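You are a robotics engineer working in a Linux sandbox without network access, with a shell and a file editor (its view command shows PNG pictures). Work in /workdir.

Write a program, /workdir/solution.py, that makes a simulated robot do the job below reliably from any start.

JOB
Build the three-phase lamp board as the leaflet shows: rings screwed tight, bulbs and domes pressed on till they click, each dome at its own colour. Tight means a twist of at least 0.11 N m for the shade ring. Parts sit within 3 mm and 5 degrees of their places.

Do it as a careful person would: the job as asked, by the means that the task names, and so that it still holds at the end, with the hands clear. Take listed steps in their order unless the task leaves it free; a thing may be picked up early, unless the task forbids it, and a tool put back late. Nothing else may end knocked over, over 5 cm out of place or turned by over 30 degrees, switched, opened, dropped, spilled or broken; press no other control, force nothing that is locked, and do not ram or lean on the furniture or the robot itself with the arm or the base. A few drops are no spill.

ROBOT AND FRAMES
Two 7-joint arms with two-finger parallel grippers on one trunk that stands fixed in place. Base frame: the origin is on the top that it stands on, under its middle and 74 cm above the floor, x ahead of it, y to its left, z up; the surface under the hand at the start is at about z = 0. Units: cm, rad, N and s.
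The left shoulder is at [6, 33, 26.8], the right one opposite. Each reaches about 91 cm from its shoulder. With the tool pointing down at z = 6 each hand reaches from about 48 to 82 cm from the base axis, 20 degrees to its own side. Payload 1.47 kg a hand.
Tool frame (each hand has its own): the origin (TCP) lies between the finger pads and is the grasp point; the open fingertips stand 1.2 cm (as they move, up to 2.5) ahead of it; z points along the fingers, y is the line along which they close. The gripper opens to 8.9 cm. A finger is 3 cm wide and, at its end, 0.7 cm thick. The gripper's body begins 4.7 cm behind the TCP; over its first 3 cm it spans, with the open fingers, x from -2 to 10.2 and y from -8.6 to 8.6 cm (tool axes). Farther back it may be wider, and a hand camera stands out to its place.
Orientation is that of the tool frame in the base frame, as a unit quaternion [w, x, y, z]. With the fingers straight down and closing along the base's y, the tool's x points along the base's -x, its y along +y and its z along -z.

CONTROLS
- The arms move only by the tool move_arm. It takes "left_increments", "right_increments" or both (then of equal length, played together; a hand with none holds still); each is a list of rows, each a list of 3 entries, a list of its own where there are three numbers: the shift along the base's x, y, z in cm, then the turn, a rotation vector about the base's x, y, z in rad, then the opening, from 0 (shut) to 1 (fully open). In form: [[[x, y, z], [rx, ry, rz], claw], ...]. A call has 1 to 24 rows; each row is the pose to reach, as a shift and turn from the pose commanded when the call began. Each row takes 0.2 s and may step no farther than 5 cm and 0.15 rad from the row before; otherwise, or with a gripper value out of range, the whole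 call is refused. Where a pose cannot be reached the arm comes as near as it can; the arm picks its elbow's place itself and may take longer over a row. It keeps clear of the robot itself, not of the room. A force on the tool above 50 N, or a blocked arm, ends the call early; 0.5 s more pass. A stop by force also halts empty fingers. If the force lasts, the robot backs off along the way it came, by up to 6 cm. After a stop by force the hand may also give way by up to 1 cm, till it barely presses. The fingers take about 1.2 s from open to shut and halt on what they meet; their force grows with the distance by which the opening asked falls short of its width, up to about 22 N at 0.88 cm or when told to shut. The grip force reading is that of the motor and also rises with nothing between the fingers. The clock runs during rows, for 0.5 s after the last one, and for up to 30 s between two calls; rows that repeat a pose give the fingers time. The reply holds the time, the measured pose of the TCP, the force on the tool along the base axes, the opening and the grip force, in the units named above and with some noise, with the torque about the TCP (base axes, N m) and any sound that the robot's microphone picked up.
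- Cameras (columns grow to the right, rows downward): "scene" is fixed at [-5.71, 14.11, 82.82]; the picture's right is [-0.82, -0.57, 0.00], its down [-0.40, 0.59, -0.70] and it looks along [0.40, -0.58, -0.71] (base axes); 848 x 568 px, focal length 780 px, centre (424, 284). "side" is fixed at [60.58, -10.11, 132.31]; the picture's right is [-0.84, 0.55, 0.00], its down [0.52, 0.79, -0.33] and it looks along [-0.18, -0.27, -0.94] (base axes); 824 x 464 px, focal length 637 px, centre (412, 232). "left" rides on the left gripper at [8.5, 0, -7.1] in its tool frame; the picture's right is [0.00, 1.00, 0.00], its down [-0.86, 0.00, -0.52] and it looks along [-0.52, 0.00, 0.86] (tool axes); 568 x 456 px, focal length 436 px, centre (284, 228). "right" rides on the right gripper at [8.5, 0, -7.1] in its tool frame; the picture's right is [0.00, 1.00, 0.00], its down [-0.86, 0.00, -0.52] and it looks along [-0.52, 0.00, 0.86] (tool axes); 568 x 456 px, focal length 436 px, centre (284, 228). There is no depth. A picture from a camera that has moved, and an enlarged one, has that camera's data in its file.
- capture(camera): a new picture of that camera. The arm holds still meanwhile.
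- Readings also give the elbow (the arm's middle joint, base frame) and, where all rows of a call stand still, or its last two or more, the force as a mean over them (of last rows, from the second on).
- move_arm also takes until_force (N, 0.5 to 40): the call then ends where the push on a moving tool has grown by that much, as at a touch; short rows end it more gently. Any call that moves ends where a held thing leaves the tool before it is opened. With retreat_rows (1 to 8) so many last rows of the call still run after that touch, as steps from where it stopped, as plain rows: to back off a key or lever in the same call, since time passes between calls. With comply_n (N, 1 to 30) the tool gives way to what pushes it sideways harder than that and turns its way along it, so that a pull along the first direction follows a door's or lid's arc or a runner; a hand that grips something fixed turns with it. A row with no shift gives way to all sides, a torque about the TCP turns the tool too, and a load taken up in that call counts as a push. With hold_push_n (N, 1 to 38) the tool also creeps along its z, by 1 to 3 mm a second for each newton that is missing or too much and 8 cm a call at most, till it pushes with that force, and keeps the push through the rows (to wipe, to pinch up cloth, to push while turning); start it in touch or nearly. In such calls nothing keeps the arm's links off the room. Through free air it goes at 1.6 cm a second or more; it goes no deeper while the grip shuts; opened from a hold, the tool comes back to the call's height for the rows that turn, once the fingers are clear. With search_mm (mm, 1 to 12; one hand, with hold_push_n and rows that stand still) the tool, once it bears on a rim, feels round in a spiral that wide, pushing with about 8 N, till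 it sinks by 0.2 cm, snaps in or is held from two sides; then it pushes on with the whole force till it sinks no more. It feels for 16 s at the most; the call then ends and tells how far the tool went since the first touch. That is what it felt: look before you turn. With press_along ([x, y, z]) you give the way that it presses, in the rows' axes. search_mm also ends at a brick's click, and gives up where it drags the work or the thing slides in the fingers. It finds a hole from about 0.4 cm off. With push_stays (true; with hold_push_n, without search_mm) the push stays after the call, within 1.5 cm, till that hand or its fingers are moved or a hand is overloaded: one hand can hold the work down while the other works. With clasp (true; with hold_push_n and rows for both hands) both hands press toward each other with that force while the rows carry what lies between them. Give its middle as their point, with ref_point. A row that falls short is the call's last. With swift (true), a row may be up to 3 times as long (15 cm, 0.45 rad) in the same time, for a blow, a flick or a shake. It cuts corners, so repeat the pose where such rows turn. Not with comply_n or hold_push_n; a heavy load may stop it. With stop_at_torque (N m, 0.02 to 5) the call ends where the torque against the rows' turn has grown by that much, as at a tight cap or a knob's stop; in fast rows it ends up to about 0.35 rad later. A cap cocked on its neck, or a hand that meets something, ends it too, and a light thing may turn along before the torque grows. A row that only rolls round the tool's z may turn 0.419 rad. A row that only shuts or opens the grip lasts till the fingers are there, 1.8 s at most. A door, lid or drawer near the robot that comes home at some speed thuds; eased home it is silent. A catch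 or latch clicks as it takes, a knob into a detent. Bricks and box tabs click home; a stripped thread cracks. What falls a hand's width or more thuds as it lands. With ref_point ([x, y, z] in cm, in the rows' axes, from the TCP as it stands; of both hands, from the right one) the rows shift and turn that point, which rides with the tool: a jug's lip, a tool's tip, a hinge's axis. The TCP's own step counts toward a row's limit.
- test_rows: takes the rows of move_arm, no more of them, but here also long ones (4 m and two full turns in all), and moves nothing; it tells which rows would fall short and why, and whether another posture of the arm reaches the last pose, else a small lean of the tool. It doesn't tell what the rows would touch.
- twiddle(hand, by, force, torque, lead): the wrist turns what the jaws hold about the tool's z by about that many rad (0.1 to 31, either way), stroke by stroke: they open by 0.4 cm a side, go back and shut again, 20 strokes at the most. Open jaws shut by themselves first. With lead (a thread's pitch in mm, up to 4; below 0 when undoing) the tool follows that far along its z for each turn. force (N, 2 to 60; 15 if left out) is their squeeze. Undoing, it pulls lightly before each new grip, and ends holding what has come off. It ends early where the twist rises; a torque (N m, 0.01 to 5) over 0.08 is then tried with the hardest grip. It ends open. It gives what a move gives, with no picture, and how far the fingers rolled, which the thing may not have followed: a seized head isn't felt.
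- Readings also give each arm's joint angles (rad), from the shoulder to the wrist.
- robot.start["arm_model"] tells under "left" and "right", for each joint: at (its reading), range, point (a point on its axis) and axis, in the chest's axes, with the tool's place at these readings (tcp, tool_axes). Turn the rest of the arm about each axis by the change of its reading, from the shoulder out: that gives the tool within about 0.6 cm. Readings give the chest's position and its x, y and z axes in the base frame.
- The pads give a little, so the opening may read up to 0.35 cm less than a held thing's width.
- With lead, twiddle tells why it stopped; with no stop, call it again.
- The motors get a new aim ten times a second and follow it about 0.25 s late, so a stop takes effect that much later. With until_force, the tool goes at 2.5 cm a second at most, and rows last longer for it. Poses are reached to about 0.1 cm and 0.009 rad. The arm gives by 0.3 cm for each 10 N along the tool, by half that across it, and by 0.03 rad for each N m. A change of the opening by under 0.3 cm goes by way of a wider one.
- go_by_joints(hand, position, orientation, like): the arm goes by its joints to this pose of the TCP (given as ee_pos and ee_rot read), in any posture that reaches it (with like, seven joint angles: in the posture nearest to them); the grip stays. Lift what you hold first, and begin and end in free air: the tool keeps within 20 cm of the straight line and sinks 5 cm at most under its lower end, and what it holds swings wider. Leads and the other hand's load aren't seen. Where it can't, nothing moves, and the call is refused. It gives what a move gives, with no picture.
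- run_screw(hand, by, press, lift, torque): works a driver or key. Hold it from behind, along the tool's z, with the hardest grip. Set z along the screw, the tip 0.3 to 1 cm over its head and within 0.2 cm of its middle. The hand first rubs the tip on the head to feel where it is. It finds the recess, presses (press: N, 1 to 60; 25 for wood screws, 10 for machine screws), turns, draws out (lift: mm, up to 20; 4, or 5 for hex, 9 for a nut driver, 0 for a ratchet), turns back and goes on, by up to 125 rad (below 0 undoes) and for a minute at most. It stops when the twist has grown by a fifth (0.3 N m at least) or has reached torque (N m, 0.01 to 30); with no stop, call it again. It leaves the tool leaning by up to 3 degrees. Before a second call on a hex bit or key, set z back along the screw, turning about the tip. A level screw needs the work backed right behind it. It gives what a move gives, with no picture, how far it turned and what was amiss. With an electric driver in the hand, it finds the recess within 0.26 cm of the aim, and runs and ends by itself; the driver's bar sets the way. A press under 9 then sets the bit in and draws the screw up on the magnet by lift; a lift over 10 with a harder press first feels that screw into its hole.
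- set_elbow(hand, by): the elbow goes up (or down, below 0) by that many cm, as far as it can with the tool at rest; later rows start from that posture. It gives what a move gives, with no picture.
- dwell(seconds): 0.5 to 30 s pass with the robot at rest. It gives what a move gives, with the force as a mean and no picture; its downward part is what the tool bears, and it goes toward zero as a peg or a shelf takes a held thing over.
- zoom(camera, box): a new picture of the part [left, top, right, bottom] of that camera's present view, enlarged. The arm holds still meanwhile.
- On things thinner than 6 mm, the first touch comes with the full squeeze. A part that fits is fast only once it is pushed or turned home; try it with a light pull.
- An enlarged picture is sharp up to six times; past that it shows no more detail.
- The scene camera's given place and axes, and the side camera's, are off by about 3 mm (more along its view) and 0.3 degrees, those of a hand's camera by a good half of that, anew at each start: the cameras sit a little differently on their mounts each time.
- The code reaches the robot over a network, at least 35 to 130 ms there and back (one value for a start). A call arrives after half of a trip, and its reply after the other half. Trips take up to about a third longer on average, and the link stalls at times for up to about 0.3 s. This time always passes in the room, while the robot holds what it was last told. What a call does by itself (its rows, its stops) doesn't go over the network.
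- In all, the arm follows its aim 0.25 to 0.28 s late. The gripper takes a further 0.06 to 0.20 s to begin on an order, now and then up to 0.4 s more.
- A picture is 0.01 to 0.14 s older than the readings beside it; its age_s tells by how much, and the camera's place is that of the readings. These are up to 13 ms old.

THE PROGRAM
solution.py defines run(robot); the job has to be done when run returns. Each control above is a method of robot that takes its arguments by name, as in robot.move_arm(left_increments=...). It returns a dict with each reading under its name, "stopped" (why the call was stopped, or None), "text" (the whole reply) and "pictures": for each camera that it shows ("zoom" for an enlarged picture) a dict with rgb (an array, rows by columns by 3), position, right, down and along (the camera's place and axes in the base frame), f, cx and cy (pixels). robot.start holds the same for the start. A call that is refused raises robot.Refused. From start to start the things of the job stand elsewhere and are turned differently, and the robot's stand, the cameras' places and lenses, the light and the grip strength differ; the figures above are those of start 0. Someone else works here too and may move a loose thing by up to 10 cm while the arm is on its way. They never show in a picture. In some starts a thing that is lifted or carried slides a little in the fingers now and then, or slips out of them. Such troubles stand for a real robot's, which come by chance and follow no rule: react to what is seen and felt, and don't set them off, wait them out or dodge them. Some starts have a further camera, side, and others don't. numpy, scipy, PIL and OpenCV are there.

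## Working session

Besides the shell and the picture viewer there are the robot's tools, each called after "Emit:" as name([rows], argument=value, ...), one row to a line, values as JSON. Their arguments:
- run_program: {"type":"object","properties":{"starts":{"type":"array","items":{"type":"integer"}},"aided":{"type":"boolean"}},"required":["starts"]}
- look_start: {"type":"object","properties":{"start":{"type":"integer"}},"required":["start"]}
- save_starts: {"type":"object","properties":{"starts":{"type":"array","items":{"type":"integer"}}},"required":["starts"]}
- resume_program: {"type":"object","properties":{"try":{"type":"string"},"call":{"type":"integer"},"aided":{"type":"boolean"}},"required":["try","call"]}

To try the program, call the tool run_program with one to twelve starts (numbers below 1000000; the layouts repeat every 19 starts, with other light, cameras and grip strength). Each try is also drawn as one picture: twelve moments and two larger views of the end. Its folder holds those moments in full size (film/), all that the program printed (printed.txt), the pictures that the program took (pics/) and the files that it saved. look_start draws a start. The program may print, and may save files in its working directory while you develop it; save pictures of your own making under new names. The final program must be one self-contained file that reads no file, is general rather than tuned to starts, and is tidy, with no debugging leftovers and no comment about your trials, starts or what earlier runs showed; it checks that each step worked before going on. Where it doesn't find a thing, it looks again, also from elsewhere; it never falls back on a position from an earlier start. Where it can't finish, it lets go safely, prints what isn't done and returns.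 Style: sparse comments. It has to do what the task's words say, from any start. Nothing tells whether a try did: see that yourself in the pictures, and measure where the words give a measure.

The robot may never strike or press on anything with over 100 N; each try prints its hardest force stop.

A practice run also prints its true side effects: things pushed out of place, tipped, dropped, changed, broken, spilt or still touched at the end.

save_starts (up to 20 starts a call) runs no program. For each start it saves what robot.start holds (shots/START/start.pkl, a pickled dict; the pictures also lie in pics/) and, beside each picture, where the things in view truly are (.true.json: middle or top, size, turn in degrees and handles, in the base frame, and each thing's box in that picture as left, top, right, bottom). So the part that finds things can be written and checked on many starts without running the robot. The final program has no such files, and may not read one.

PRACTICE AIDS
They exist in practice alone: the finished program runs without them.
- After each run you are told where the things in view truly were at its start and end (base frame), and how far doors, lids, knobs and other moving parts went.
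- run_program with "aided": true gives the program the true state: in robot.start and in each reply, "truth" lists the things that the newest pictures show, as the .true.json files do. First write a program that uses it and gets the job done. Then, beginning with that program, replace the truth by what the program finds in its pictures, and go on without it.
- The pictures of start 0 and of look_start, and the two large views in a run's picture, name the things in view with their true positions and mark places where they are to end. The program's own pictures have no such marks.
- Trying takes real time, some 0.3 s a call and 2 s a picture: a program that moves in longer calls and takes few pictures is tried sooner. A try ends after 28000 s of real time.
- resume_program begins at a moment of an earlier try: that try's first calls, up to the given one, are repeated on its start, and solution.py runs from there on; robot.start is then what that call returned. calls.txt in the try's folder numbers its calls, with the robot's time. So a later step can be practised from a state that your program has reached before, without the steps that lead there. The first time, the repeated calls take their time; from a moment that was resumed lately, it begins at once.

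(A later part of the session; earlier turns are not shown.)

```bash
cd /workdir && cat src/m3_fit.py src/m4_find.py
```

```text
# ---------------------------------------------------------------- shapes and their fit to pictures

def disc(radius, z, x=0.0, count=32):
    angles = headings(count)
    return np.c_[x + radius * np.cos(angles), radius * np.sin(angles), np.full(count, z)]


def lathe(profile, x=0.0, count=32):
    return np.vstack([disc(radius, z, x, count) for radius, z in profile])


def block(xs, ys, zs):
    return np.array([(x, y, z) for x in xs for y in ys for z in zs], float)


def rod(radius, first, last):
    """A round bar along x."""
    ring = np.roll(disc(radius, 0, count=16), 1, 1)
    return np.vstack([ring + first, ring + last])


@dataclass(eq=False)
class Edge:
    """The outline of a convex piece. Tone: lighter (1) or darker (-1) inside than outside."""
    points: np.ndarray
    tone: int = 0
    weight: float = 1.0
    window: tuple = None


def bore(radius, low, high, x=0.0, tone=0):
    """A hole that is looked through: each rim counts where the other one lets it be seen."""
    return [Edge(disc(radius, z, x), tone, window=(x, far, radius)) for z, far in ((low, high), (high, low))]


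def faces(points):
    return np.unique(ConvexHull(points).equations.round(5), axis=0)


LABEL_Y = -3.9
GLASS = [(0.72, 1.4), (1.05, 2.2), (1.05, 3.95), (0.52, 4.65)]
DOME = [(1.7, 0), (1.7, 4.5), (1.57, 4.9), (1.3, 5.25), (0.9, 5.55), (0.3, 5.72)]
EDGES = {
    'board': [Edge(block((-11.5, 11.5), (-4.8, 4.8), [BOARD_TOP]))]
    + [Edge(block((x - 1.7, x + 1.7), (LABEL_Y - 0.65, LABEL_Y + 0.65), [BOARD_TOP + 0.03])) for x in HOLDERS]
    + [Edge(disc(0.75, HOLDER_TOP, x), -1, 1.5) for x in HOLDERS]
    + [Edge(disc(1.22, HOLDER_TOP, x)) for x in HOLDERS]
    + [Edge(disc(0.31, BOARD_TOP, x), -1) for x in (-BOW_SPAN, BOW_SPAN)],
    'plate': [Edge(block((-11.2, 11.2), (-2.8, 2.8), (0, 0.4)))]
    + [edge for x in HOLDERS for edge in bore(1.45, 0, 0.4, x)]
    + [edge for x in (-BOW_SPAN, BOW_SPAN) for edge in bore(0.45, 0, 0.4, x)],
    'ring': [Edge(disc(1.97, 1.2)), Edge(disc(1.47, 1.2))],
    'held ring': [Edge(lathe([(1.97, 0), (1.97, 1.2)]), -1)] + bore(1.47, 0, 1.2, tone=1),
    'bulb': [Edge(lathe(GLASS), 1), Edge(disc(1.05, 3.95), 1, 0.5)],
    'shaded bulb': [Edge(lathe(GLASS)), Edge(lathe([(0.7, 0), (0.7, 1.6)]))],
    'dome': [Edge(lathe(DOME))],
    'stand': [Edge(block((-11.5, 11.5), (-2.5, 2.5), (0, 3.6)))],
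    'bow': [Edge(rod(0.7, (-4.5, 0, BOW_BAR), (4.5, 0, BOW_BAR)), -1), Edge(rod(0.3, (-8.8, 0, BOW_BAR), (8.8, 0, BOW_BAR)))]
    + [Edge(lathe([(0.3, 0), (0.3, 10.6)], x, 16)) for x in (-BOW_SPAN, BOW_SPAN)],
}
# What hides other things, as convex pieces.
BULK = {kind: [faces(piece) for piece in pieces] for kind, pieces in {
    'board': [block((-11.4, 11.4), (-4.7, 4.7), (0, 3.9))] + [lathe([(1.45, 4), (1.15, 6.85)], x, 12) for x in HOLDERS],
    'plate': [block((-11.25, 11.25), (y, 2.85 * np.sign(y)), (0, 0.4)) for y in (-1, 1)]
    + [block(xs, (-1, 1), (0, 0.4)) for xs in ((-11.25, -7), (-5, -1), (1, 5), (7, 11.25))],
    'ring': [lathe([(2.1, 0), (2.1, 1.2)], 0, 12)],
    'bulb': [lathe([(0.8, 0), (1.15, 2.0), (1.15, 4.0), (0.5, 4.75)], 0, 12)],
    'dome': [lathe([(1.8, 0), (1.8, 4.6), (0.8, 5.8)], 0, 12)],
    'stand': [block((-11.4, 11.4), (-2.4, 2.4), (0, 3.5))],
    'bow': [rod(0.8, (-4.6, 0, BOW_BAR), (4.6, 0, BOW_BAR)), rod(0.4, (-10, 0, BOW_BAR), (10, 0, BOW_BAR))]
    + [lathe([(0.4, 0), (0.4, BOW_BAR)], x, 8) for x in (-BOW_SPAN, BOW_SPAN)],
}.items()}
# What a part hides of itself.
CORE = {'board': BULK['board'], 'bulb': [faces(lathe(GLASS, 0, 12) * [0.93, 0.93, 1])],
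        'bow': [faces(rod(0.62, (-4.3, 0, BOW_BAR), (4.3, 0, BOW_BAR)))]}


def finger_pieces(width):
    half, tip = width / 2, fingertip(width)
    pieces = [np.vstack([block((-1.6, 1.6), (half - 0.1, half + 0.9), [tip + 0.1]),
                         block((-1.6, 1.6), (half - 0.1, half + 1.6), (tip - 1.4, tip - 8))]),
              block((-2.1, 2.1), (half + 0.2, half + 3.6), (tip - 3.4, tip - 8))]
    return [piece * [1, side, 1] for piece in pieces for side in (1, -1)]


def behind(eye, points, pieces):
    """Which points a convex piece hides from the eye."""
    hidden = np.zeros(len(points), bool)
    for planes in pieces:
        near, far = planes[:, :3] @ eye + planes[:, 3], points @ planes[:, :3].T + planes[:, 3]
        with np.errstate(divide='ignore', invalid='ignore'):
            crossing = near / (near - far)
        enter = np.where(far < near, crossing, 0).max(1)
        leave = np.where(far >= near, crossing, 1).min(1)
        hidden |= np.maximum(enter, 0) < np.minimum(leave, 1)
    return hidden


class Picture:
    """A picture with its camera. `mount` is the camera's error: a shift and a turn in its own axes."""

    def __init__(self, data, mount=None):
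        self.rgb = np.asarray(data['rgb'])
        self.size = np.array(self.rgb.shape[1::-1])
        self.f, self.centre = data['f'], np.array([data['cx'], data['cy']]) - 0.5
        axes = Rotation.from_matrix(np.transpose([data['right'], data['down'], data['along']])).as_matrix()
        self.given = np.array(data['position'], float), axes
        self.mount = np.zeros(6) if mount is None else mount
        self.smooth = cv2.GaussianBlur(self.rgb.astype(np.float32), (0, 0), 0.7)
        self.covers = []
        self.blind = np.zeros(self.rgb.shape[:2], np.uint8)
        logs = np.log(cv2.GaussianBlur(self.smooth, (0, 0), 0.7) + 8)
        self.hues = logs[..., [1, 0, 2]] - logs[..., [1]] * np.float32([0, 1, 1])

    def blind_to(self, balls):
        """Leave out the parts of the picture that show these balls."""
        (pos, rot), centres, radii = self.pose(), balls[:, :3], balls[:, 3]
        u, v = np.meshgrid(*[np.arange(3.5, size + 4, 8) for size in self.size])
        rays = unit(np.dstack([u - self.centre[0], v - self.centre[1], np.full(u.shape, self.f)])) @ rot.T
        reach = norm(centres - pos)
        hit = (rays @ (centres - pos).T > np.sqrt(np.maximum(reach ** 2 - radii ** 2, 0)))[..., reach > radii].any(-1)
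        self.blind = np.kron(hit, np.ones((8, 8), np.uint8))

    def pose(self):
        pos, rot = self.given
        return pos + rot @ self.mount[:3], rot @ turn(self.mount[3:])

    def project(self, points):
        pos, rot = self.pose()
        local = (points - pos) @ rot
        return self.centre + self.f * local[..., :2] / np.maximum(local[..., 2:], 0.5)

    def sample(self, layer, pixels):
        pixels = np.asarray(pixels, np.float32)
        return cv2.remap(layer, pixels[..., 0], pixels[..., 1], cv2.INTER_LINEAR, borderMode=cv2.BORDER_REPLICATE)

    def sees(self, points, things=()):
        pos, rot = self.pose()
        pixels = self.project(points)
        seen = ((pixels > 3) & (pixels < self.size - 4)).all(-1) & ((points - pos) @ rot[:, 2] > 2)
        seen[seen] = self.blind[tuple(pixels[seen].astype(int).T[::-1])] == 0
        for place, pieces in self.covers + [(thing, BULK[thing.kind]) for thing in things]:
            seen[seen] = ~behind(place.local(pos), place.local(points[seen]), pieces)
        return seen

    def pull(self, points, normals):
        """How a point's picture moves along its normal as the point moves."""
        pos, rot = self.pose()
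        local = (points - pos) @ rot
        slant = (normals * local[:, :2]).sum(1) / local[:, 2]
        return np.c_[normals, -slant] @ rot.T * (self.f / local[:, 2:])


SOFT, FAINT = 1.0, 0.025


class Outline:
    """Points along the visible edges of a thing in a picture."""

    def __init__(self, picture, thing, others=(), step=3.0):
        self.picture, self.thing = picture, thing
        eye = thing.local(picture.pose()[0])
        shaded = thing.kind == 'bulb' and (thing.held or norm(eye) < 21)
        rows = []
        for edge in EDGES['shaded bulb' if shaded else 'held ring' if thing.held and thing.kind == 'ring' else thing.kind]:
            local, normals = self.trace(edge.points, step)
            keep = np.ones(len(local), bool)
            if edge.window:
                x, z, radius = edge.window
                crossing = eye + (local - eye) * (z - eye[2]) / (local[:, 2:] - eye[2])
                keep = np.hypot(crossing[:, 0] - x, crossing[:, 1]) < radius
            rows.append(np.c_[local, normals, np.tile([edge.tone, edge.weight], (len(local), 1))][keep])
        self.all = len(rows := np.vstack(rows))
        rows = rows[~behind(eye, rows[:, :3], CORE.get(thing.kind, []))]
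        rows = rows[picture.sees(thing.at(rows[:, :3]), [other for other in others if other is not thing])]
        self.local, self.normals, self.tone, self.weight = rows[:, :3], rows[:, 3:5], rows[:, 5], rows[:, 6]

    def trace(self, corners, step):
        pos, rot = self.picture.pose()
        depth = (self.thing.at(corners) - pos) @ rot[:, 2]
        if depth.min() < 1:
            return np.zeros((0, 3)), np.zeros((0, 2))
        pixels = self.picture.project(self.thing.at(corners))
        first = cv2.convexHull(pixels.astype(np.float32), returnPoints=False)[:, 0]
        last = np.roll(first, -1)
        sides = pixels[last] - pixels[first]
        ends = np.cumsum(norm(sides))
        marks = np.arange(min(step, ends[-1]) / 2, ends[-1], step)
        k = np.searchsorted(ends, marks)
        share = 1 - (ends[k] - marks) / norm(sides)[k]
        share = share * depth[first[k]] / (share * depth[first[k]] + (1 - share) * depth[last[k]])
        local = corners[first[k]] + share[:, None] * (corners[last[k]] - corners[first[k]])
        return local, unit(sides[k] @ [[0, -1], [1, 0]])

    def contrast(self, slope, level):
        """Edge strength from the colours' slope along the outward normal; none if the tone is wrong."""
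        light = slope.mean(-1)
        strength = np.sqrt(light ** 2 + 3 * slope.var(-1)) / (level + 25)
        return np.where(light * self.tone[:, None] > 0, 0, strength)

    def offsets(self, reach):
        """How far along its normal each point's edge lies, and how sure that is (0 to 1)."""
        along = np.arange(-int(reach) - 7, int(reach) + 8.0)
        pixels = self.picture.project(self.thing.at(self.local))[:, None] + along[:, None] * self.normals[:, None]
        sideways = (self.normals @ [[0, 1], [-1, 0]])[:, None]
        profile = sum(self.picture.sample(self.picture.smooth, pixels + shift * sideways) for shift in (-1, 0, 1)) / 3
        level = ndimage.uniform_filter1d(profile.mean(-1), 9, axis=1)[:, 1:-1]
        slope = (profile[:, 2:] - profile[:, :-2]) / 2
        strength = self.contrast(slope - SOFT * ndimage.gaussian_filter1d(slope, 3.5, axis=1), level)
        raw = strength * (level + 25)
        left, middle, right = raw[:, :-2], raw[:, 1:-1], raw[:, 2:]
        place = along[2:-2] + 0.5 * (right - left) / np.maximum(2 * middle - left - right, 1e-6)
        sure = np.clip(strength[:, 1:-1] / FAINT, 0, 1) ** 2 * ((middle > left) & (middle >= right))
        sure *= np.abs(along[2:-2]) <= reach + 1
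        merit = np.sqrt(strength[:, 1:-1]) * sure * np.exp(-0.5 * (along[2:-2] / (0.6 * reach)) ** 2)
        best = np.arange(len(merit)), merit.argmax(1)
        return np.where(sure[best] > 0, place[best], 0), sure[best]

    def offsets_to(self, guide):
        gone = self.picture.project(guide.at(self.local)) - self.picture.project(self.thing.at(self.local))
        return (gone * self.normals).sum(1), np.ones(len(gone))

    def agreement(self, shifts):
        """For each set of shifts of the points, the sum of the edge strengths that they come to lie on."""
        picture = self.picture
        blurred = cv2.GaussianBlur(picture.smooth, (0, 0), 1.0)
        soft = cv2.GaussianBlur(picture.smooth, (0, 0), 3.5)
        pixels = picture.project(self.thing.at(self.local)[:, None] + shifts)
        inner, outer = (picture.sample(blurred - SOFT * soft, pixels + side * self.normals[:, None]) for side in (-1.2, 1.2))
        strength = self.contrast((outer - inner) / 2.4, picture.sample(soft, pixels).mean(-1))
        return self.weight @ np.tanh(strength / FAINT)


@dataclass
class Match:
    """Share of the visible outline that lies on edges, share that is visible, and doubt along each freedom."""
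    share: float
    visible: float
    doubt: np.ndarray


def on_table(shift, spin=0.0):
    """Freedoms (shift and turn, each as large as its likely error) of a thing that stands."""
    return np.diag([shift, shift, 0, 0, 0, spin])[[0, 1, 5] if spin else [0, 1]]


def displace(thing, motion, pivot):
    thing.pos = pivot + motion[:3] + turn(motion[3:]) @ (thing.pos - pivot)
    thing.rot = turn(motion[3:]) @ thing.rot


def search(thing, pictures, freedoms, others=(), pivot=None):
    """Move the thing to where, on a grid over its freedoms, its outline best meets edges."""
    pivot = thing.pos if pivot is None else pivot
    outlines = [Outline(picture, thing, others, 4.0) for picture in pictures]
    total = sum(len(outline.local) for outline in outlines)
    outlines = [Outline(picture, thing, others, max(4.0, total / 50)) for picture in pictures]
    outlines = [outline for outline in outlines if len(outline.local)]
    if not outlines:
        return
    motions, spans = [], []
    for outline in outlines:
        points = thing.at(outline.local)
        motions.append(freedoms[:, :3] + np.cross(freedoms[:, 3:], (points - pivot)[:, None]))
        spans.append(np.abs(np.einsum('nkj,nj->nk', motions[-1], outline.picture.pull(points, outline.normals))))
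    counts = np.ceil(np.percentile(np.vstack(spans), 90, axis=0) / 2.2).astype(int).clip(0, 24)
    while np.prod(2 * counts + 1) > 9000:
        counts[counts.argmax()] -= 1
    grid = np.stack(np.meshgrid(*[np.arange(-n, n + 1) / max(n, 1) for n in counts]), -1).reshape(-1, len(counts))
    merit = sum(outline.agreement(grid @ motion) for outline, motion in zip(outlines, motions))
    displace(thing, grid[np.argmax(merit * (1 - 0.06 * (grid ** 2).sum(1)))] @ freedoms, pivot)


MOUNT_DOUBT = np.array([0.2, 0.2, 0.3, 0.004, 0.004, 0.004])


def fit(thing, pictures, freedoms, others=(), pivot=None, mount=None, reaches=(3, 2, 2), guides=None):
    """Least squares on the edges. With `mount`, the error of the pictures' camera is found as well."""
    pivot = np.array(thing.pos if pivot is None else pivot)
    count = len(freedoms)
    gone = np.r_[np.zeros(count), [] if mount is None else mount / MOUNT_DOUBT]
    for reach in reaches:
        outlines = [Outline(picture, thing, others) for picture in pictures]
        whole = sum(outline.all for outline in outlines)
        outlines = [outline for outline in outlines if len(outline.local)]
        if not outlines:
            return Match(0.0, 0.0, np.ones(count))
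        rows = []
        for outline in outlines:
            points = thing.at(outline.local)
            pull = outline.picture.pull(points, outline.normals)
            jac = np.c_[pull, np.cross(points - pivot, pull)] @ freedoms.T
            if mount is not None:
                pos, rot = outline.picture.pose()
                jac = np.c_[jac, -np.c_[pull @ rot, np.cross(points - pos, pull) @ rot] * MOUNT_DOUBT]
            found = outline.offsets(reach) if guides is None else outline.offsets_to(guides[outline.picture])
            rows.append(np.c_[(*found, outline.weight, jac)])
        rows = np.vstack(rows)
        offset, sure, weight, jac = rows[:, 0], rows[:, 1], rows[:, 2], rows[:, 3:]
        step = np.zeros(len(gone))
        for scale in np.linspace(0.6, 0.25, 5) * reach:
            trust = 0.3 * sure * weight / (1 + ((offset - jac @ step) / scale) ** 2) ** 2
            information = jac.T @ (jac * trust[:, None]) + np.eye(len(gone))
            step = np.linalg.solve(information, jac.T @ (trust * offset) - gone)
        gone += step
        displace(thing, step[:count] @ freedoms, pivot)
        pivot += step[:count] @ freedoms[:, :3]
        if mount is not None:
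            mount += step[count:] * MOUNT_DOUBT
    on_edge = sure * (np.abs(offset - jac @ step) < 1.5)
    return Match(on_edge.mean(), len(rows) / whole, np.sqrt(np.diag(np.linalg.inv(information)))[:count])


# ---------------------------------------------------------------- finding things

CELL = 0.25
XS, YS = np.arange(-12, 80, CELL), np.arange(-100, 70, CELL)
COLOURS = ('red', 'yellow', 'blue')
# What each kind looks like from above, and the height at which its outline is widest.
LOOKS = {'board': ('vivid', 4.0), 'plate': ('pale', 1.5), 'stand': ('wood', 3.6), 'bulb': ('pale', 4.0),
         'dome': (None, 4.3)}
LONG = ('board', 'plate', 'stand', 'bow')


def level(z):
    return np.stack(np.broadcast_arrays(XS[:, None], YS, float(z)), -1)


def cells(length):
    return int(round(length / CELL))


def table_samples(picture, room):
    """The nearly grey colours that a picture shows where the table is sure to be."""
    points = level(0)[cells(22):cells(56):4, (YS > room.right_edge) & (YS < 30)][:, ::4].reshape(-1, 3)
    hues = picture.sample(picture.hues, picture.project(points)[None])[0][picture.sees(points)]
    return hues[(np.abs(hues[:, 1:]) < 0.2).all(1) & (hues[:, 1] - hues[:, 2] < 0.14)]


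def commonest(hues):
    if not len(hues):
        return np.array([4.6, -0.05, 0.02])
    crowd = norm(hues[:, None, 1:] - hues[::len(hues) // 100 + 1, 1:]) < 0.04
    return np.median(hues[crowd[:, crowd.sum(0).argmax()]], 0)


def looks(name, hues):
    """Which of these colours, taken relative to the table's, are of the named sort."""
    light, red, blue = np.moveaxis(hues, -1, 0)
    warm = red - blue
    return {'table': (np.abs(warm) < 0.065) & (light < 0.55),
            'vivid': np.abs(warm) > 0.36,
            'paper': (warm > 0.08) & (warm < 0.38),
            'cream': (warm < 0.38) & ((warm > 0.08) | ((warm > -0.1) & (light > 0.5))),
            'pale': (np.abs(warm - 0.17) < 0.22) & (light + 2 * warm > 0.4),
            'wood': (warm > 0.36) & (red < 0.9) & (blue > -1.0),
            'black': (np.abs(warm - 0.1) < 0.22) & (light < 0.2),
            'red': red > 0.8,
            'yellow': (blue < -0.85) & (red < 0.6),
            'blue': warm < -0.45}[name]


def top_views(pictures, z, layer):
    """For each picture: a layer of it laid onto the level z, and where that is seen."""
    points = level(z)
    return [(picture.sample(layer(picture).astype(np.float32), picture.project(points)), picture.sees(points))
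            for picture in pictures]


def evidence(pictures, name, z):
    """From above: 1 where the named colour is seen, -1 where another one is, 0 where nothing is."""
    views = top_views(pictures, z, lambda picture: looks(name, picture.hues))
    return sum((2 * view - 1) * seen for view, seen in views) / np.maximum(1, sum(seen for _, seen in views))


def correlate(layer, template):
    return cv2.filter2D(layer.astype(np.float32), -1, template.astype(np.float32), borderType=cv2.BORDER_CONSTANT)


def peaks(score, least, apart):
    found = np.argwhere((score == ndimage.maximum_filter(score, cells(apart))) & (score > least))
    return sorted(map(tuple, found), key=lambda cell: -score[cell])


def blobs(kind, colour, pictures):
    """Likely places of a thing: where its colour fills its shape and ends round it."""
    name, z = LOOKS[kind]
    _, length, width, rounding, _ = SOLIDS[kind][0]
    layer = evidence(pictures, name or colour, z)
    span = cells(length + rounding + 2)
    dx, dy = np.mgrid[-span:span + 1, -span:span + 1] * CELL
    yaws = np.arange(0, np.pi, 0.07) if kind in LONG else [0.0]
    best, turned = np.full(layer.shape, -1.0), np.zeros(layer.shape)
    for yaw in yaws:
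        along, across = dx * np.cos(yaw) + dy * np.sin(yaw), dy * np.cos(yaw) - dx * np.sin(yaw)
        distance = outside(np.abs(along) - length, np.abs(across) - width) - rounding
        inner, outer = (distance < -0.1) & (distance > -1.5), (distance > 0.2) & (distance < 1.0)
        score = correlate(layer, inner / inner.sum() - outer / outer.sum()) / 2
        turned[score > best], best = yaw, np.maximum(best, score)
    return [Thing(kind, np.array([XS[i], YS[j], 0.0]), rz(turned[i, j]), colour) for i, j in peaks(best, 0.3, 3)[:12]]


def annuli(pictures):
    """Likely places of rings, whose colour says little: where edges run round both rims."""
    dx, dy = np.mgrid[-10:11, -10:11] * CELL
    rims = sum(np.exp(-0.5 * ((np.hypot(dx, dy) - radius) / 0.12) ** 2) for radius in (1.47, 1.97))
    template = rims * np.exp(-2j * np.arctan2(dy, dx)) / rims.sum()
    best = np.zeros((len(XS), len(YS)))
    for view, seen in top_views(pictures, HEIGHT['ring'], lambda picture: picture.hues):
        slopes = np.gradient(view, axis=0) + 1j * np.gradient(view, axis=1)
        field = (slopes ** 2 * [1, 4, 4]).sum(-1)
        field *= seen / (np.abs(field) + 0.03 ** 2)
        best = np.maximum(best, correlate(field.real, template.real) - correlate(field.imag, template.imag))
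    return [Thing('ring', np.array([XS[i], YS[j], 0.0])) for i, j in peaks(best, 0.3, 2)[:30]]


SKIN = {'board': ('vivid', block((-10, -8.5, -3, 3, 8.5, 10), (-3.8, 3.8), [BOARD_TOP])),
        'plate': ('cream', block((-10, -8, -3, 3, 8, 10), (-2, 2), [0.4])),
        'stand': ('wood', block((-8, -4, 0, 4, 8), (-1.8, 1.8), [3.6])),
        'bow': ('black', block(np.linspace(-4, 4, 12), [0], [BOW_BAR])),
        'ring': ('black', disc(1.72, 1.2)),
        'bulb': ('pale', disc(0.5, 3.9)),
        'dome': (None, disc(1.0, 4.0))}


def share_of(name, points, pictures, things):
    """The share of these points, where no thing hides them, that is of the named colour."""
    votes = [looks(name, picture.sample(picture.hues, picture.project(seen)[None])[0])
             for picture in pictures if len(seen := points[picture.sees(points, things)])]
    return np.mean(np.concatenate(votes)) if votes else 1.0


def colour_fits(thing, pictures, others):
    name, skin = SKIN[thing.kind]
    return share_of(name or thing.colour, thing.at(skin), pictures, others)


# Heights at which a loose thing's underside may be, and how much of its outline must be on edges.
FLOORS = {'board': (0,), 'stand': (0,), 'plate': (1.2, 0), 'ring': (0,), 'bulb': (0, 0.4), 'dome': (0,), 'bow': (0.45,)}
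SURE = {'board': 0.66, 'stand': 0.7, 'plate': 0.8, 'ring': 0.72, 'bulb': 0.6, 'dome': 0.7, 'bow': 0.66}


def locate(thing, pictures, others=(), reach=1.0, strict=1.0):
    """Put a thing that stands about where it is thought to onto its pictures. Gives its merit, 0 if it is not there."""
    spin = 0.05 if thing.kind in LONG else 0.0
    probe = thing.copy()
    others = [other for other in others if other is not thing]
    search(probe, pictures, on_table(reach, spin), others)
    match = fit(probe, pictures, on_table(0.5, spin), others)
    colour = colour_fits(probe, pictures, others)
    DEV['match'] = np.array([match.share, match.visible, colour, match.doubt.max()])  #D
    least_colour = 0.3 if thing.kind == 'board' else 0.7 if strict == 1 else 0.0
    if match.share < strict * SURE[thing.kind] or match.doubt.max() > 0.3 or colour < least_colour:
        return 0.0
    thing.pos, thing.rot = probe.pos, probe.rot
    return match.share + 0.3 * colour


def on_its_floor(thing, pictures, others):
    """A bulb with wood all round it is in its block; the plate's height comes from the pictures together."""
    probe = thing.copy()
    if thing.kind == 'bulb':
        collar = probe.pos * [1, 1, 0] + disc(1.45, 1.4)
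        wood = share_of('wood', collar, pictures, others + [thing])
        log('  wood', round(wood, 2))  #D
        probe.pos[2] = FLOORS['bulb'][int(wood > 0.65)]
    else:
        freedoms = np.vstack([on_table(0.5, 0.02), [0, 0, 0.6, 0, 0, 0]])
        search(probe, pictures, freedoms[[0, 1, 3]], others)
        fit(probe, pictures, freedoms, others)
        log('  height', versus(probe))  #D
        probe.pos[2] = min(FLOORS[thing.kind], key=lambda z: abs(z - probe.pos[2]))
    return probe


def versions(thing):
    """The ways in which a thing that is seen at a place may stand there."""
    spins = (0, np.pi) if thing.kind == 'board' else (0,)
    if thing.kind == 'stand':
        return [Thing('stand', thing.pos, thing.rot)]
    return [Thing(thing.kind, thing.pos + z * UP, thing.rot @ rz(spin), thing.colour)
            for z in FLOORS[thing.kind] for spin in spins]


def find(kind, colour, pictures, room, known):
    """Things of a kind that the pictures show apart from the known ones, the surest first."""
    def free(thing):
        middle = thing.pos[None] * [1, 1, 0] + 0.5 * UP
        taken = [solid for other in known + found if other.kind != 'bow' for solid in other.solids()]
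        return (room.wall_gap(middle)[0] > 0.3 and middle[0, 1] > room.right_edge
                and solid_gap(middle, room.MAST_FOOT[:1] + taken)[0] > 0)

    found, merits = [], []
    for guess in annuli(pictures) if kind == 'ring' else blobs(kind, colour, pictures):
        if free(guess):
            reach, strict = (1.6, 0.7) if kind == 'board' else (1.0, 1.0)
            tries = [(locate(thing, pictures, known, reach, strict), thing) for thing in versions(guess)]
            merit, thing = max(tries, key=lambda pair: pair[0])
            if merit and free(thing):
                found.append(thing)
                merits.append(merit)
    return [found[k] for k in np.argsort(merits)[::-1]]


def label_colours(board, pictures):
    """The colour that is named at each holder, or None if the three are not seen."""
    labels = {}
    for x in HOLDERS:
        points = board.at(block(x + np.linspace(-1.2, 1.2, 5), [LABEL_Y], [BOARD_TOP]))
        hues = np.vstack([picture.sample(picture.hues, picture.project(points)[None])[0][picture.sees(points, [board])]
                          for picture in pictures])
        if not len(hues):
            return None
        _, red, blue = np.median(hues, 0)
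        labels[x] = 'blue' if blue > red else 'yellow' if -blue > 1.5 * red else 'red'
    return labels if len(set(labels.values())) == 3 else None


def map_room(room, pictures):
    """Set the table's right edge and the leaflets' feet. Gives where bare table is seen."""
    def opened(mask, x, y):
        return cv2.morphologyEx(mask.astype(np.uint8), cv2.MORPH_OPEN, np.ones((cells(x) | 1, cells(y) | 1))) > 0

    views = top_views(pictures, 0, lambda picture: looks('table', picture.hues))
    table = opened(sum((view > 0.5) & seen for view, seen in views) > 0, 0.75, 0.75)
    rows = np.r_[-200, YS[opened(table, 4, 1).any(0) & (YS < -30)], -30]
    room.right_edge = min(room.right_edge, rows[1:][np.diff(rows) > 3].max())
    sheet = opened(~table & (YS > room.right_edge), 8, 8) & opened(evidence(pictures, 'paper', 0) >= 0, 0.75, 6) & (XS > 44)[:, None]
    foot = np.where(sheet.any(0), XS[sheet.argmax(0)], 80)
    runs, first = [], 0
    for k in range(1, len(YS) + 1):
        if k == len(YS) or np.ptp(foot[first:k + 1]) > 2:
            runs.append((YS[first] - 0.5, YS[k - 1] + 0.5, foot[first:k].min() - 0.2))
            first = k
    low, high, main = max((run for run in runs if -2 < run[0] - room.right_edge < 30),
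                          key=lambda run: (run[2] < 64) * (run[1] - run[0]), default=(-200, 200, 45))
    room.far_wall = min(main, 55) + 19
    room.leaflets = [(low - 4, high + 1.5, main)] + [(left, right, max(x, main) if left < low else x)
                                           for left, right, x in runs if x < 64 and left != low]
    return table
```

```bash
cd /workdir && cat src/m4_eyes.py src/dev_truth.py
```

```text
def view_poses(target, distance, pitches, count=12):
    """Tool poses from which the hand's camera looks at the target; at a pitch of 0.54 it looks straight down."""
    rots = [facing(heading, pitch) for pitch in pitches for heading in headings(count)]
    return [(target - rot @ (CAMERA_AT + distance * CAMERA_ALONG), rot) for rot in rots]


def freedoms_in(rot, shift, spin):
    """Freedoms along and about the axes of a frame."""
    freedoms = np.zeros((6, 6))
    freedoms[:3, :3], freedoms[3:, 3:] = (rot * shift).T, (rot * spin).T
    return freedoms


class Eyes:
    """Takes pictures and keeps the room's list of things true to them."""

    def __init__(self, body, room):
        self.body, self.room = body, room
        self.mounts, self.greys = {}, {}
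        self.calibrated = set()
        self.labels = None
        self.bare = None
        first = {camera: self.develop(camera, data) for camera, data in body.robot.start['pictures'].items()}
        self.first_pictures = [picture for camera, picture in first.items() if len(self.greys[camera][0]) > 60]
        DEV['mounts'] = self.mounts  #D

    @property
    def board(self):
        return self.room.all('board')[0]

    def in_view(self):
        return self.room.things + [part for part in self.body.part.values() if part]

    def develop(self, camera, data):
        """A picture that knows where the robot hides the room, with colours relative to the table's."""
        body = self.body
        picture = Picture(data, self.mounts.setdefault(camera, np.zeros(6)))
        balls = [MAST, beads((-7, 0, 6, 4), (4.5, 0, 6, 3), 4)]
        for hand in HANDS:
            width, tool = body.width(hand), Thing('tool', body.pos(hand), body.rot(hand))
            (centres,), radii, keep, link = body.arms[hand].balls(body.joints(hand)[None], width)
            shown = (link < 7) | ((keep > 0.45) & (hand != camera))
            balls.append(np.c_[centres, radii + 0.5][shown])
            picture.covers.append((tool, [faces(piece) for piece in finger_pieces(width)]))
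        picture.blind_to(np.vstack(balls))
        greys = self.greys.setdefault(camera, [])
        if len(greys) < 10:
            greys.append(table_samples(picture, self.room))
        picture.hues -= commonest(np.vstack(greys)).astype(np.float32)
        table = np.abs(picture.hues[..., 1] - picture.hues[..., 2]) < 0.05
        if table.mean() > 0.1:
            picture.hues[..., 0] -= np.median(picture.hues[..., 0][table])
        return picture

    def shoot(self, camera, tag=''):
        self.body.call('dwell', seconds=0.5)
        data = self.body.call('capture', camera=camera)['pictures'][camera]
        dump(self.body, data, camera, tag)  #D
        return self.develop(camera, data)

    def view(self, target, distance, pitches=(0.54, 0.3)):
        """A picture of the target from above, if a hand gets there. A hand that holds a part takes it itself."""
        body = self.body
        poses = view_poses(np.array(target, float), distance, pitches)
        costs = [0.5 * abs(rot[1, 0]) + 3 * (np.sin(pitches[0]) - rot[2, 0]) for _, rot in poses]
        for hand in [hand for hand in HANDS if body.part[hand]] or ('right', 'left'):
            plans = body.plans(hand, poses, FULL_WIDTH, load=body.load[hand], costs=costs)
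            if plans:
                if not body.part[hand] and body.claw[hand] < 1:
                    body.set_width(hand, FULL_WIDTH)
                body.take(plans)
                return [self.shoot(hand, 'view')]
        return []

    def overview(self, shifted=False):
        spots = (((12, 35), (32, 33), (48, 35), (32, 10), (12, 12), (32, 62), (10, 60), (50, 60)) if shifted
                 else ((22, 20), (42, 18), (42, 48), (20, 50)))
        return [picture for x, y in spots for picture in self.view((x, self.room.right_edge + y, 0), 42)]

    # -- the first look

    def explore(self):
        """Map the room, find the board and read its labels."""
        body, room = self.body, self.room
        pictures = self.first_pictures
        map_room(room, pictures)
        if not all(body.hop('right', q) for q in body.way_from_shelf()):
            raise NoWay('the right arm does not get away from the shelf')
        for attempt in range(3):
            log('  room', room.right_edge, room.far_wall, np.round(room.leaflets, 1).tolist())  #D
            body.choose_rest()
            edge, close = room.right_edge, self.overview(attempt == 1)
            pictures = pictures + close
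            self.bare = map_room(room, pictures)
            boards = find('board', '', close, room, [])
            if boards and room.right_edge > edge - 8:
                break
        if not boards:
            raise Trouble('the board is not in sight')
        log('  room', room.right_edge, room.far_wall, np.round(room.leaflets, 1).tolist())  #D
        room.things[:] = boards[:1]
        self.labels = label_colours(self.board, self.calibrate('right') + close)
        if not self.labels:
            raise Trouble('the labels cannot be read')
        log('  labels', self.labels)  #D
        self.take_stock(close)
        room.unknown = []
        body.choose_rest()

    def calibrate(self, hand):
        """Find how the hand's camera sits on its mount, from views of the board from opposite sides."""
        if hand in self.calibrated:
            return []
        body, board, mount = self.body, self.board, self.mounts[hand]
        body.set_width(hand, FULL_WIDTH)
        for _ in range(3):
            used, guides = [], {}
            for pitch, distance in ((0.0, 21), (0.45, 22), (0.0, 26), (0.2, 20)):
                poses = view_poses(board.at([0, 0, 6]), distance, [pitch])
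                costs = [sum(1.5 * np.cos(heading_of(rot) - heading) for heading in used)
                         + abs(rot[:, 0] @ board.rot[:, 0]) for _, rot in poses]
                plans = body.plans(hand, poses, FULL_WIDTH, costs=costs)
                if plans:
                    used.append(heading_of(poses[body.take(plans).choice][1]))
                    picture, guide = self.shoot(hand, 'calib'), board.copy()
                    if locate(guide, [picture], self.room.things[1:], 1.5, 0.5):
                        guides[picture] = guide
            pictures, probe = list(guides), board.copy()
            if len(pictures) == len(used):
                for reaches, guide in (((10,), guides), ((4, 3, 2, 2), None)):
                    match = fit(probe, pictures, on_table(0.5, 0.05), self.room.things[1:], None, mount, reaches, guide)
                log('  calibrated', hand, len(pictures), mount[:3], np.degrees(mount[3:]), round(match.share, 2), versus(probe))  #D
                if match.share > 0.8 or not pictures:
                    self.move_board(probe)
                    self.calibrated.add(hand)
                    return pictures
                mount[:] = 0
            self.seek_board()
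        raise Trouble(f'the {hand} camera does not show the board as it should')

    # -- loose things

    def take_stock(self, pictures):
        """List the loose things anew; True if all that are still needed were found."""
        room = self.room
        fitted = [thing for thing in room.things if thing.fitted]
        known = [self.board] + fitted
        away = fitted + [part for part in self.body.part.values() if part]
        complete = True
        for kind, colour, count in [('plate', '', 1), ('stand', '', 1), *[('dome', name, 1) for name in COLOURS],
                                    ('bulb', '', 3), ('ring', '', 3), ('bow', '', 1)]:
            count -= sum((thing.kind, thing.colour) == (kind, colour) for thing in away)
            if kind == 'bow':
                found = [Thing('bow', stand.pos + 0.45 * UP, stand.rot) for stand in known if stand.kind == 'stand']
                found = [bow for bow in found if count and (
                    locate(bow, pictures, known) or locate(bow, self.view(bow.at([0, 0, 8]), 34, (0.3, 0.0)), known))]
            else:
                found = find(kind, colour, pictures, room, known)[:count] if count else []
            complete &= len(found) == count
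            known += found
            for thing in found: log('  stock', versus(thing))  #D
            if len(found) < count: log('  stock MISSING', colour, kind, count - len(found))  #D
        room.things[:] = known
        return complete

    def survey(self):
        pictures = []
        for shifted in (False, True):
            pictures += self.overview(shifted)
            if self.refind_board(pictures) and self.take_stock(pictures):
                return

    def refine(self, thing, pictures, reach=1.0):
        """Measure a loose thing again, or find it near by; True if it is seen."""
        if locate(thing, pictures, self.room.things, reach):
            log('  refine', DEV['match'], versus(thing))  #D
            return True
        log('  refine FAILED', DEV['match'], versus(thing))  #D
        known = [other for other in self.room.things if other is not thing]
        near = [] if thing.kind == 'bow' else find(thing.kind, thing.colour, pictures, self.room, known)
        for other in near[:1]:
            thing.pos, thing.rot = other.pos, other.rot
            log('  found again', versus(thing))  #D
        return bool(near)

    def confirm(self, thing, pictures):
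        """True if the last picture shows a loose thing where it is thought to be. All of them tell what it stands on."""
        probe, others = thing.copy(), [other for other in self.room.things if other is not thing]
        seen = locate(probe, pictures[-1:], others, 0.6, 0.8)
        log('  confirm', DEV['match'], probe.pos - thing.pos, versus(probe))  #D
        if not seen or norm(probe.pos - thing.pos) > 0.8:
            return False
        if len(FLOORS[thing.kind]) > 1:
            settled = on_its_floor(probe, pictures, others)
            if locate(settled, pictures[-1:], others, 0.4, 0.8):
                probe = settled
        thing.pos, thing.rot = probe.pos, probe.rot
        return True

    def crowding(self, thing, pos, rot, opening):
        """A cost for anything but bare table under the fingers."""
        if thing.kind != 'ring':
            return 0.0
        tips = block(np.linspace(-1.5, 1.5, 5), np.outer((1, -1), (0.3, 0.7, 1.1)).ravel(), [fingertip(opening)])
        x, y, _ = (pos + (tips + [0, opening / 2, 0] * np.sign(tips)) @ rot.T).T
        return 3 * np.mean(~self.bare[np.searchsorted(XS, x) - 1, np.searchsorted(YS, y) - 1])

    # -- the board

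    def move_board(self, place):
        """Set the board's place, and with it that of the parts on it."""
        board = self.board
        for thing in self.room.things[:0:-1]:
            if thing.fitted:
                thing.pos, thing.rot = place.at(board.local(thing.pos)), place.rot @ board.rot.T @ thing.rot
        board.pos, board.rot = place.pos, place.rot

    def measure_board(self, pictures, reach=0.8):
        """True if the board is seen about where it is thought to be."""
        probe, others = self.board.copy(), self.in_view()[1:]
        if not locate(probe, pictures, others, reach):
            log('  board FAILED', DEV['match'], versus(probe))  #D
            return False
        log('  board', DEV['match'], 'moved', probe.pos - self.board.pos, versus(probe))  #D
        self.move_board(probe)
        return True

    def refind_board(self, pictures):
        if self.measure_board(pictures):
            return True
        for guess in blobs('board', '', pictures):
            flip = np.pi if guess.rot[:, 0] @ self.board.rot[:, 0] < 0 else 0
            before = self.board.copy()
            self.move_board(Thing('board', guess.pos, guess.rot @ rz(flip)))
            if self.measure_board(pictures, 1.6):
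                return True
            self.move_board(before)
        return False

    def seek_board(self):
        if any(self.body.part.values()):
            found = self.refind_board(self.view(self.board.pos, 34, (0.0, 0.3)))
        else:
            found = self.refind_board(self.view(self.board.pos, 42)) or self.refind_board(self.overview())
        if not found:
            raise Lost('the board is not in sight')

    def height_over(self, part, pictures):
        """How far a part on the board is above where it is thought to be; None if it is not seen there."""
        probe = part.copy()
        others = [other for other in self.in_view() if other is not part]
        spin = {'plate': (0.03, 0.03, 0.003), 'bow': (0.04, 0.01, 0.003)}.get(part.kind, (1e-6,) * 3)
        freedoms = freedoms_in(part.rot, (0.06, 0.06, 0.5), spin)
        search(probe, pictures, 2 * freedoms[[2, 3]], others)
        match = fit(probe, pictures, freedoms, others)
        colour = colour_fits(probe, pictures, others)
        ends = block((-10, 10) if part.kind in LONG else [0], [0], [0])
        log('  check', round(match.share, 2), round(match.visible, 2), round(colour, 2), match.doubt[2].round(2), (probe.at(ends) - part.at(ends))[:, 2], versus(probe))  #D
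        if match.share < 0.55 or colour < 0.5:
            return None
        return (probe.at(ends) - part.at(ends))[:, 2].max()

    # -- a part in the hand

    def measure_hold(self, hand, pictures, slid=False):
        """Measure how the part sits in the fingers. Gives how far it has moved there, or None if it is not seen."""
        body, part, others = self.body, self.body.part[hand], self.room.things
        tool = body.rot(hand)
        pads = body.pos(hand) + (fingertip(body.width(hand)) - 0.9) * tool[:, 2]
        slide, roll = [0, 2, 4], [3]
        if slid:
            freedoms = freedoms_in(tool, (0.5, 0.15, 0.5), (0.1 if part.kind in LONG else 0.02, 0.08, 0.015))
            orders = [[], [slide, roll, slide]] + [[roll, slide, roll]] * (part.kind in LONG)
        else:
            freedoms, orders = freedoms_in(tool, (0.04, 0.1, 0.15), (0.006, 0.004, 0.01)), [[]]
        tries = []
        for order in orders:
            probe = part.copy()
            for chosen in order:
                search(probe, pictures, 2.2 * freedoms[chosen], others, pads)
            tries.append((fit(probe, pictures, freedoms, others, pads, reaches=(6, 4, 3, 2)), probe))
        match, probe = max(tries, key=lambda pair: pair[0].share)
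        moved = norm(probe.pos - part.pos) + 3 * norm(rotvec(probe.rot @ part.rot.T))
        log('  hold', slid, round(match.share, 2), round(match.visible, 2), (probe.pos - part.pos) @ tool, np.degrees(rotvec(probe.rot @ part.rot.T) @ tool), versus(probe))  #D
        if match.share < 0.62:
            return None
        body.attach(hand, probe)
        return moved

    def side_looks(self, hand):
        """Two slanting pictures of the held part by the other hand, each set right on the board in it."""
        body, part, helper = self.body, self.body.part[hand], OTHER[hand]
        target = part.at([0, 0, 3.0 if part.kind == 'bow' else 0.0])
        poses = view_poses(target, 32 if part.kind in LONG else 25, (-0.2, -0.45, 1.25, 1.5), 18)
        slants = np.array([rot @ CAMERA_ALONG @ body.rot(hand)[:, 0] for _, rot in poses])
        pictures = []
        for slant in (0.55, -0.55):
            plans = body.plans(helper, poses, body.width(helper), costs=6 * np.abs(slants - slant), other=body.joints(hand))
            if any(body.travel(helper, plan.q) for plan in plans[:12:3]):
                pictures.append(self.shoot(helper, 'side'))
                self.set_right(pictures[-1])
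                log('  side look', DEV['match'], pictures[-1].mount - self.mounts[helper], pictures[-1].pose()[1][:, 2])  #D
        body.park(helper)
        return pictures

    def set_right(self, picture):
        """Correct a picture's camera pose so that the board appears where it is known to be."""
        picture.mount = picture.mount.copy()
        guide, others = self.board.copy(), self.in_view()[1:]
        if locate(guide, [picture], others, strict=0.5):
            for reaches, guides in (((10,), {picture: guide}), ((3, 2), None)):
                fit(self.board.copy(), [picture], on_table(0.001), others, None, picture.mount, reaches, guides)
import pickle, time
np.set_printoptions(precision=2, suppress=True, linewidth=170)
KIND = {'lamp board': 'board', 'front plate': 'plate', 'shade ring': 'ring', 'push-in bulb': 'bulb', 'guard bow': 'bow',
        'guard stand': 'stand', 'red lamp dome': 'dome', 'blue lamp dome': 'dome', 'yellow lamp dome': 'dome'}
DEV = {'n': 0, 'calls': 0, 'dump': True, 'truth': [], 'time': 0, 'log': None}


def log(*words):
    if DEV['log'] is None:
        DEV['log'] = open('log.txt', 'w')
    print(f'[{DEV["calls"]} {DEV["time"]:.0f}s]', *words, file=DEV['log'], flush=True)


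def trace(body, control, arguments, reply):
    DEV['calls'] += 1
    extra = {k: v for k, v in reply.items() if v and not k.startswith(
        ('left_', 'right_', 'chest', 'time', 'text', 'pictures', 'truth', 'stops so far', 'stopped in row')) and 'joints allow' not in k}
    if 'stopped' in extra and ('as much as was asked' in extra['stopped'] or 'amount asked' in extra['stopped']):
        del extra['stopped']
    if 'time' in reply:
        DEV['time'] = reply['time']
    if extra:
        log('      ', control, extra)
    if reply.get('truth'):
        DEV['truth'] = reply['truth']


def dump(body, picture, camera, tag):
    DEV['n'] += 1
    if DEV['dump']:
        record = dict(picture, png=cv2.imencode('.jpg', picture['rgb'], [cv2.IMWRITE_JPEG_QUALITY, 97, cv2.IMWRITE_JPEG_SAMPLING_FACTOR, cv2.IMWRITE_JPEG_SAMPLING_FACTOR_444])[1], rgb=None, camera=camera, tag=tag, truth=DEV['truth'],
                      hands={h: (body.pos(h), body.rot(h), body.width(h), body.joints(h)) for h in HANDS},
                      things=[(t.kind, t.pos, t.rot, t.colour, t.held) for t in body.room.things + [p for p in body.part.values() if p]],
                      mounts=DEV.get('mounts'), call=DEV['calls'])
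        pickle.dump(record, open(f'd{DEV["n"]:03d}_{tag}.pkl', 'wb'))


def as_thing(t):
    return Thing(KIND[t['name']], np.array([*t['centre'][:2], t['centre'][2] - t['size'][2] / 2 if t['tilt'] < 20 else 0]),
                 rz(np.radians(t['yaw'])), t['name'].split()[0] if 'dome' in t['name'] else '')


def versus(thing):
    mid = thing.at([0, 0, HEIGHT.get(thing.kind, {'board': 7, 'stand': 3.6}.get(thing.kind)) / 2])
    near = sorted([t for t in DEV['truth'] if KIND.get(t['name']) == thing.kind], key=lambda t: norm(t['centre'] - mid))
    text = f'{thing.colour}{thing.kind} {thing.pos} yaw {np.degrees(heading_of(thing.rot)):.1f} tilt {np.degrees(np.arccos(min(1, thing.rot[2, 2]))):.1f}'
    if near:
        t = near[0]
        error = mid - t['centre']
        text += f' | err {error} yaw {t["yaw"]} tilt {t["tilt"]}' + (' BIGERR' if norm(error) > 0.3 else '')
    return text


def feel(body, hand, words):
    log(f'    {words} F={body.state[hand + "_wrist_force"]} Mz={body.twist(hand)} w={body.width(hand)} z={body.pos(hand)[2]}')
```

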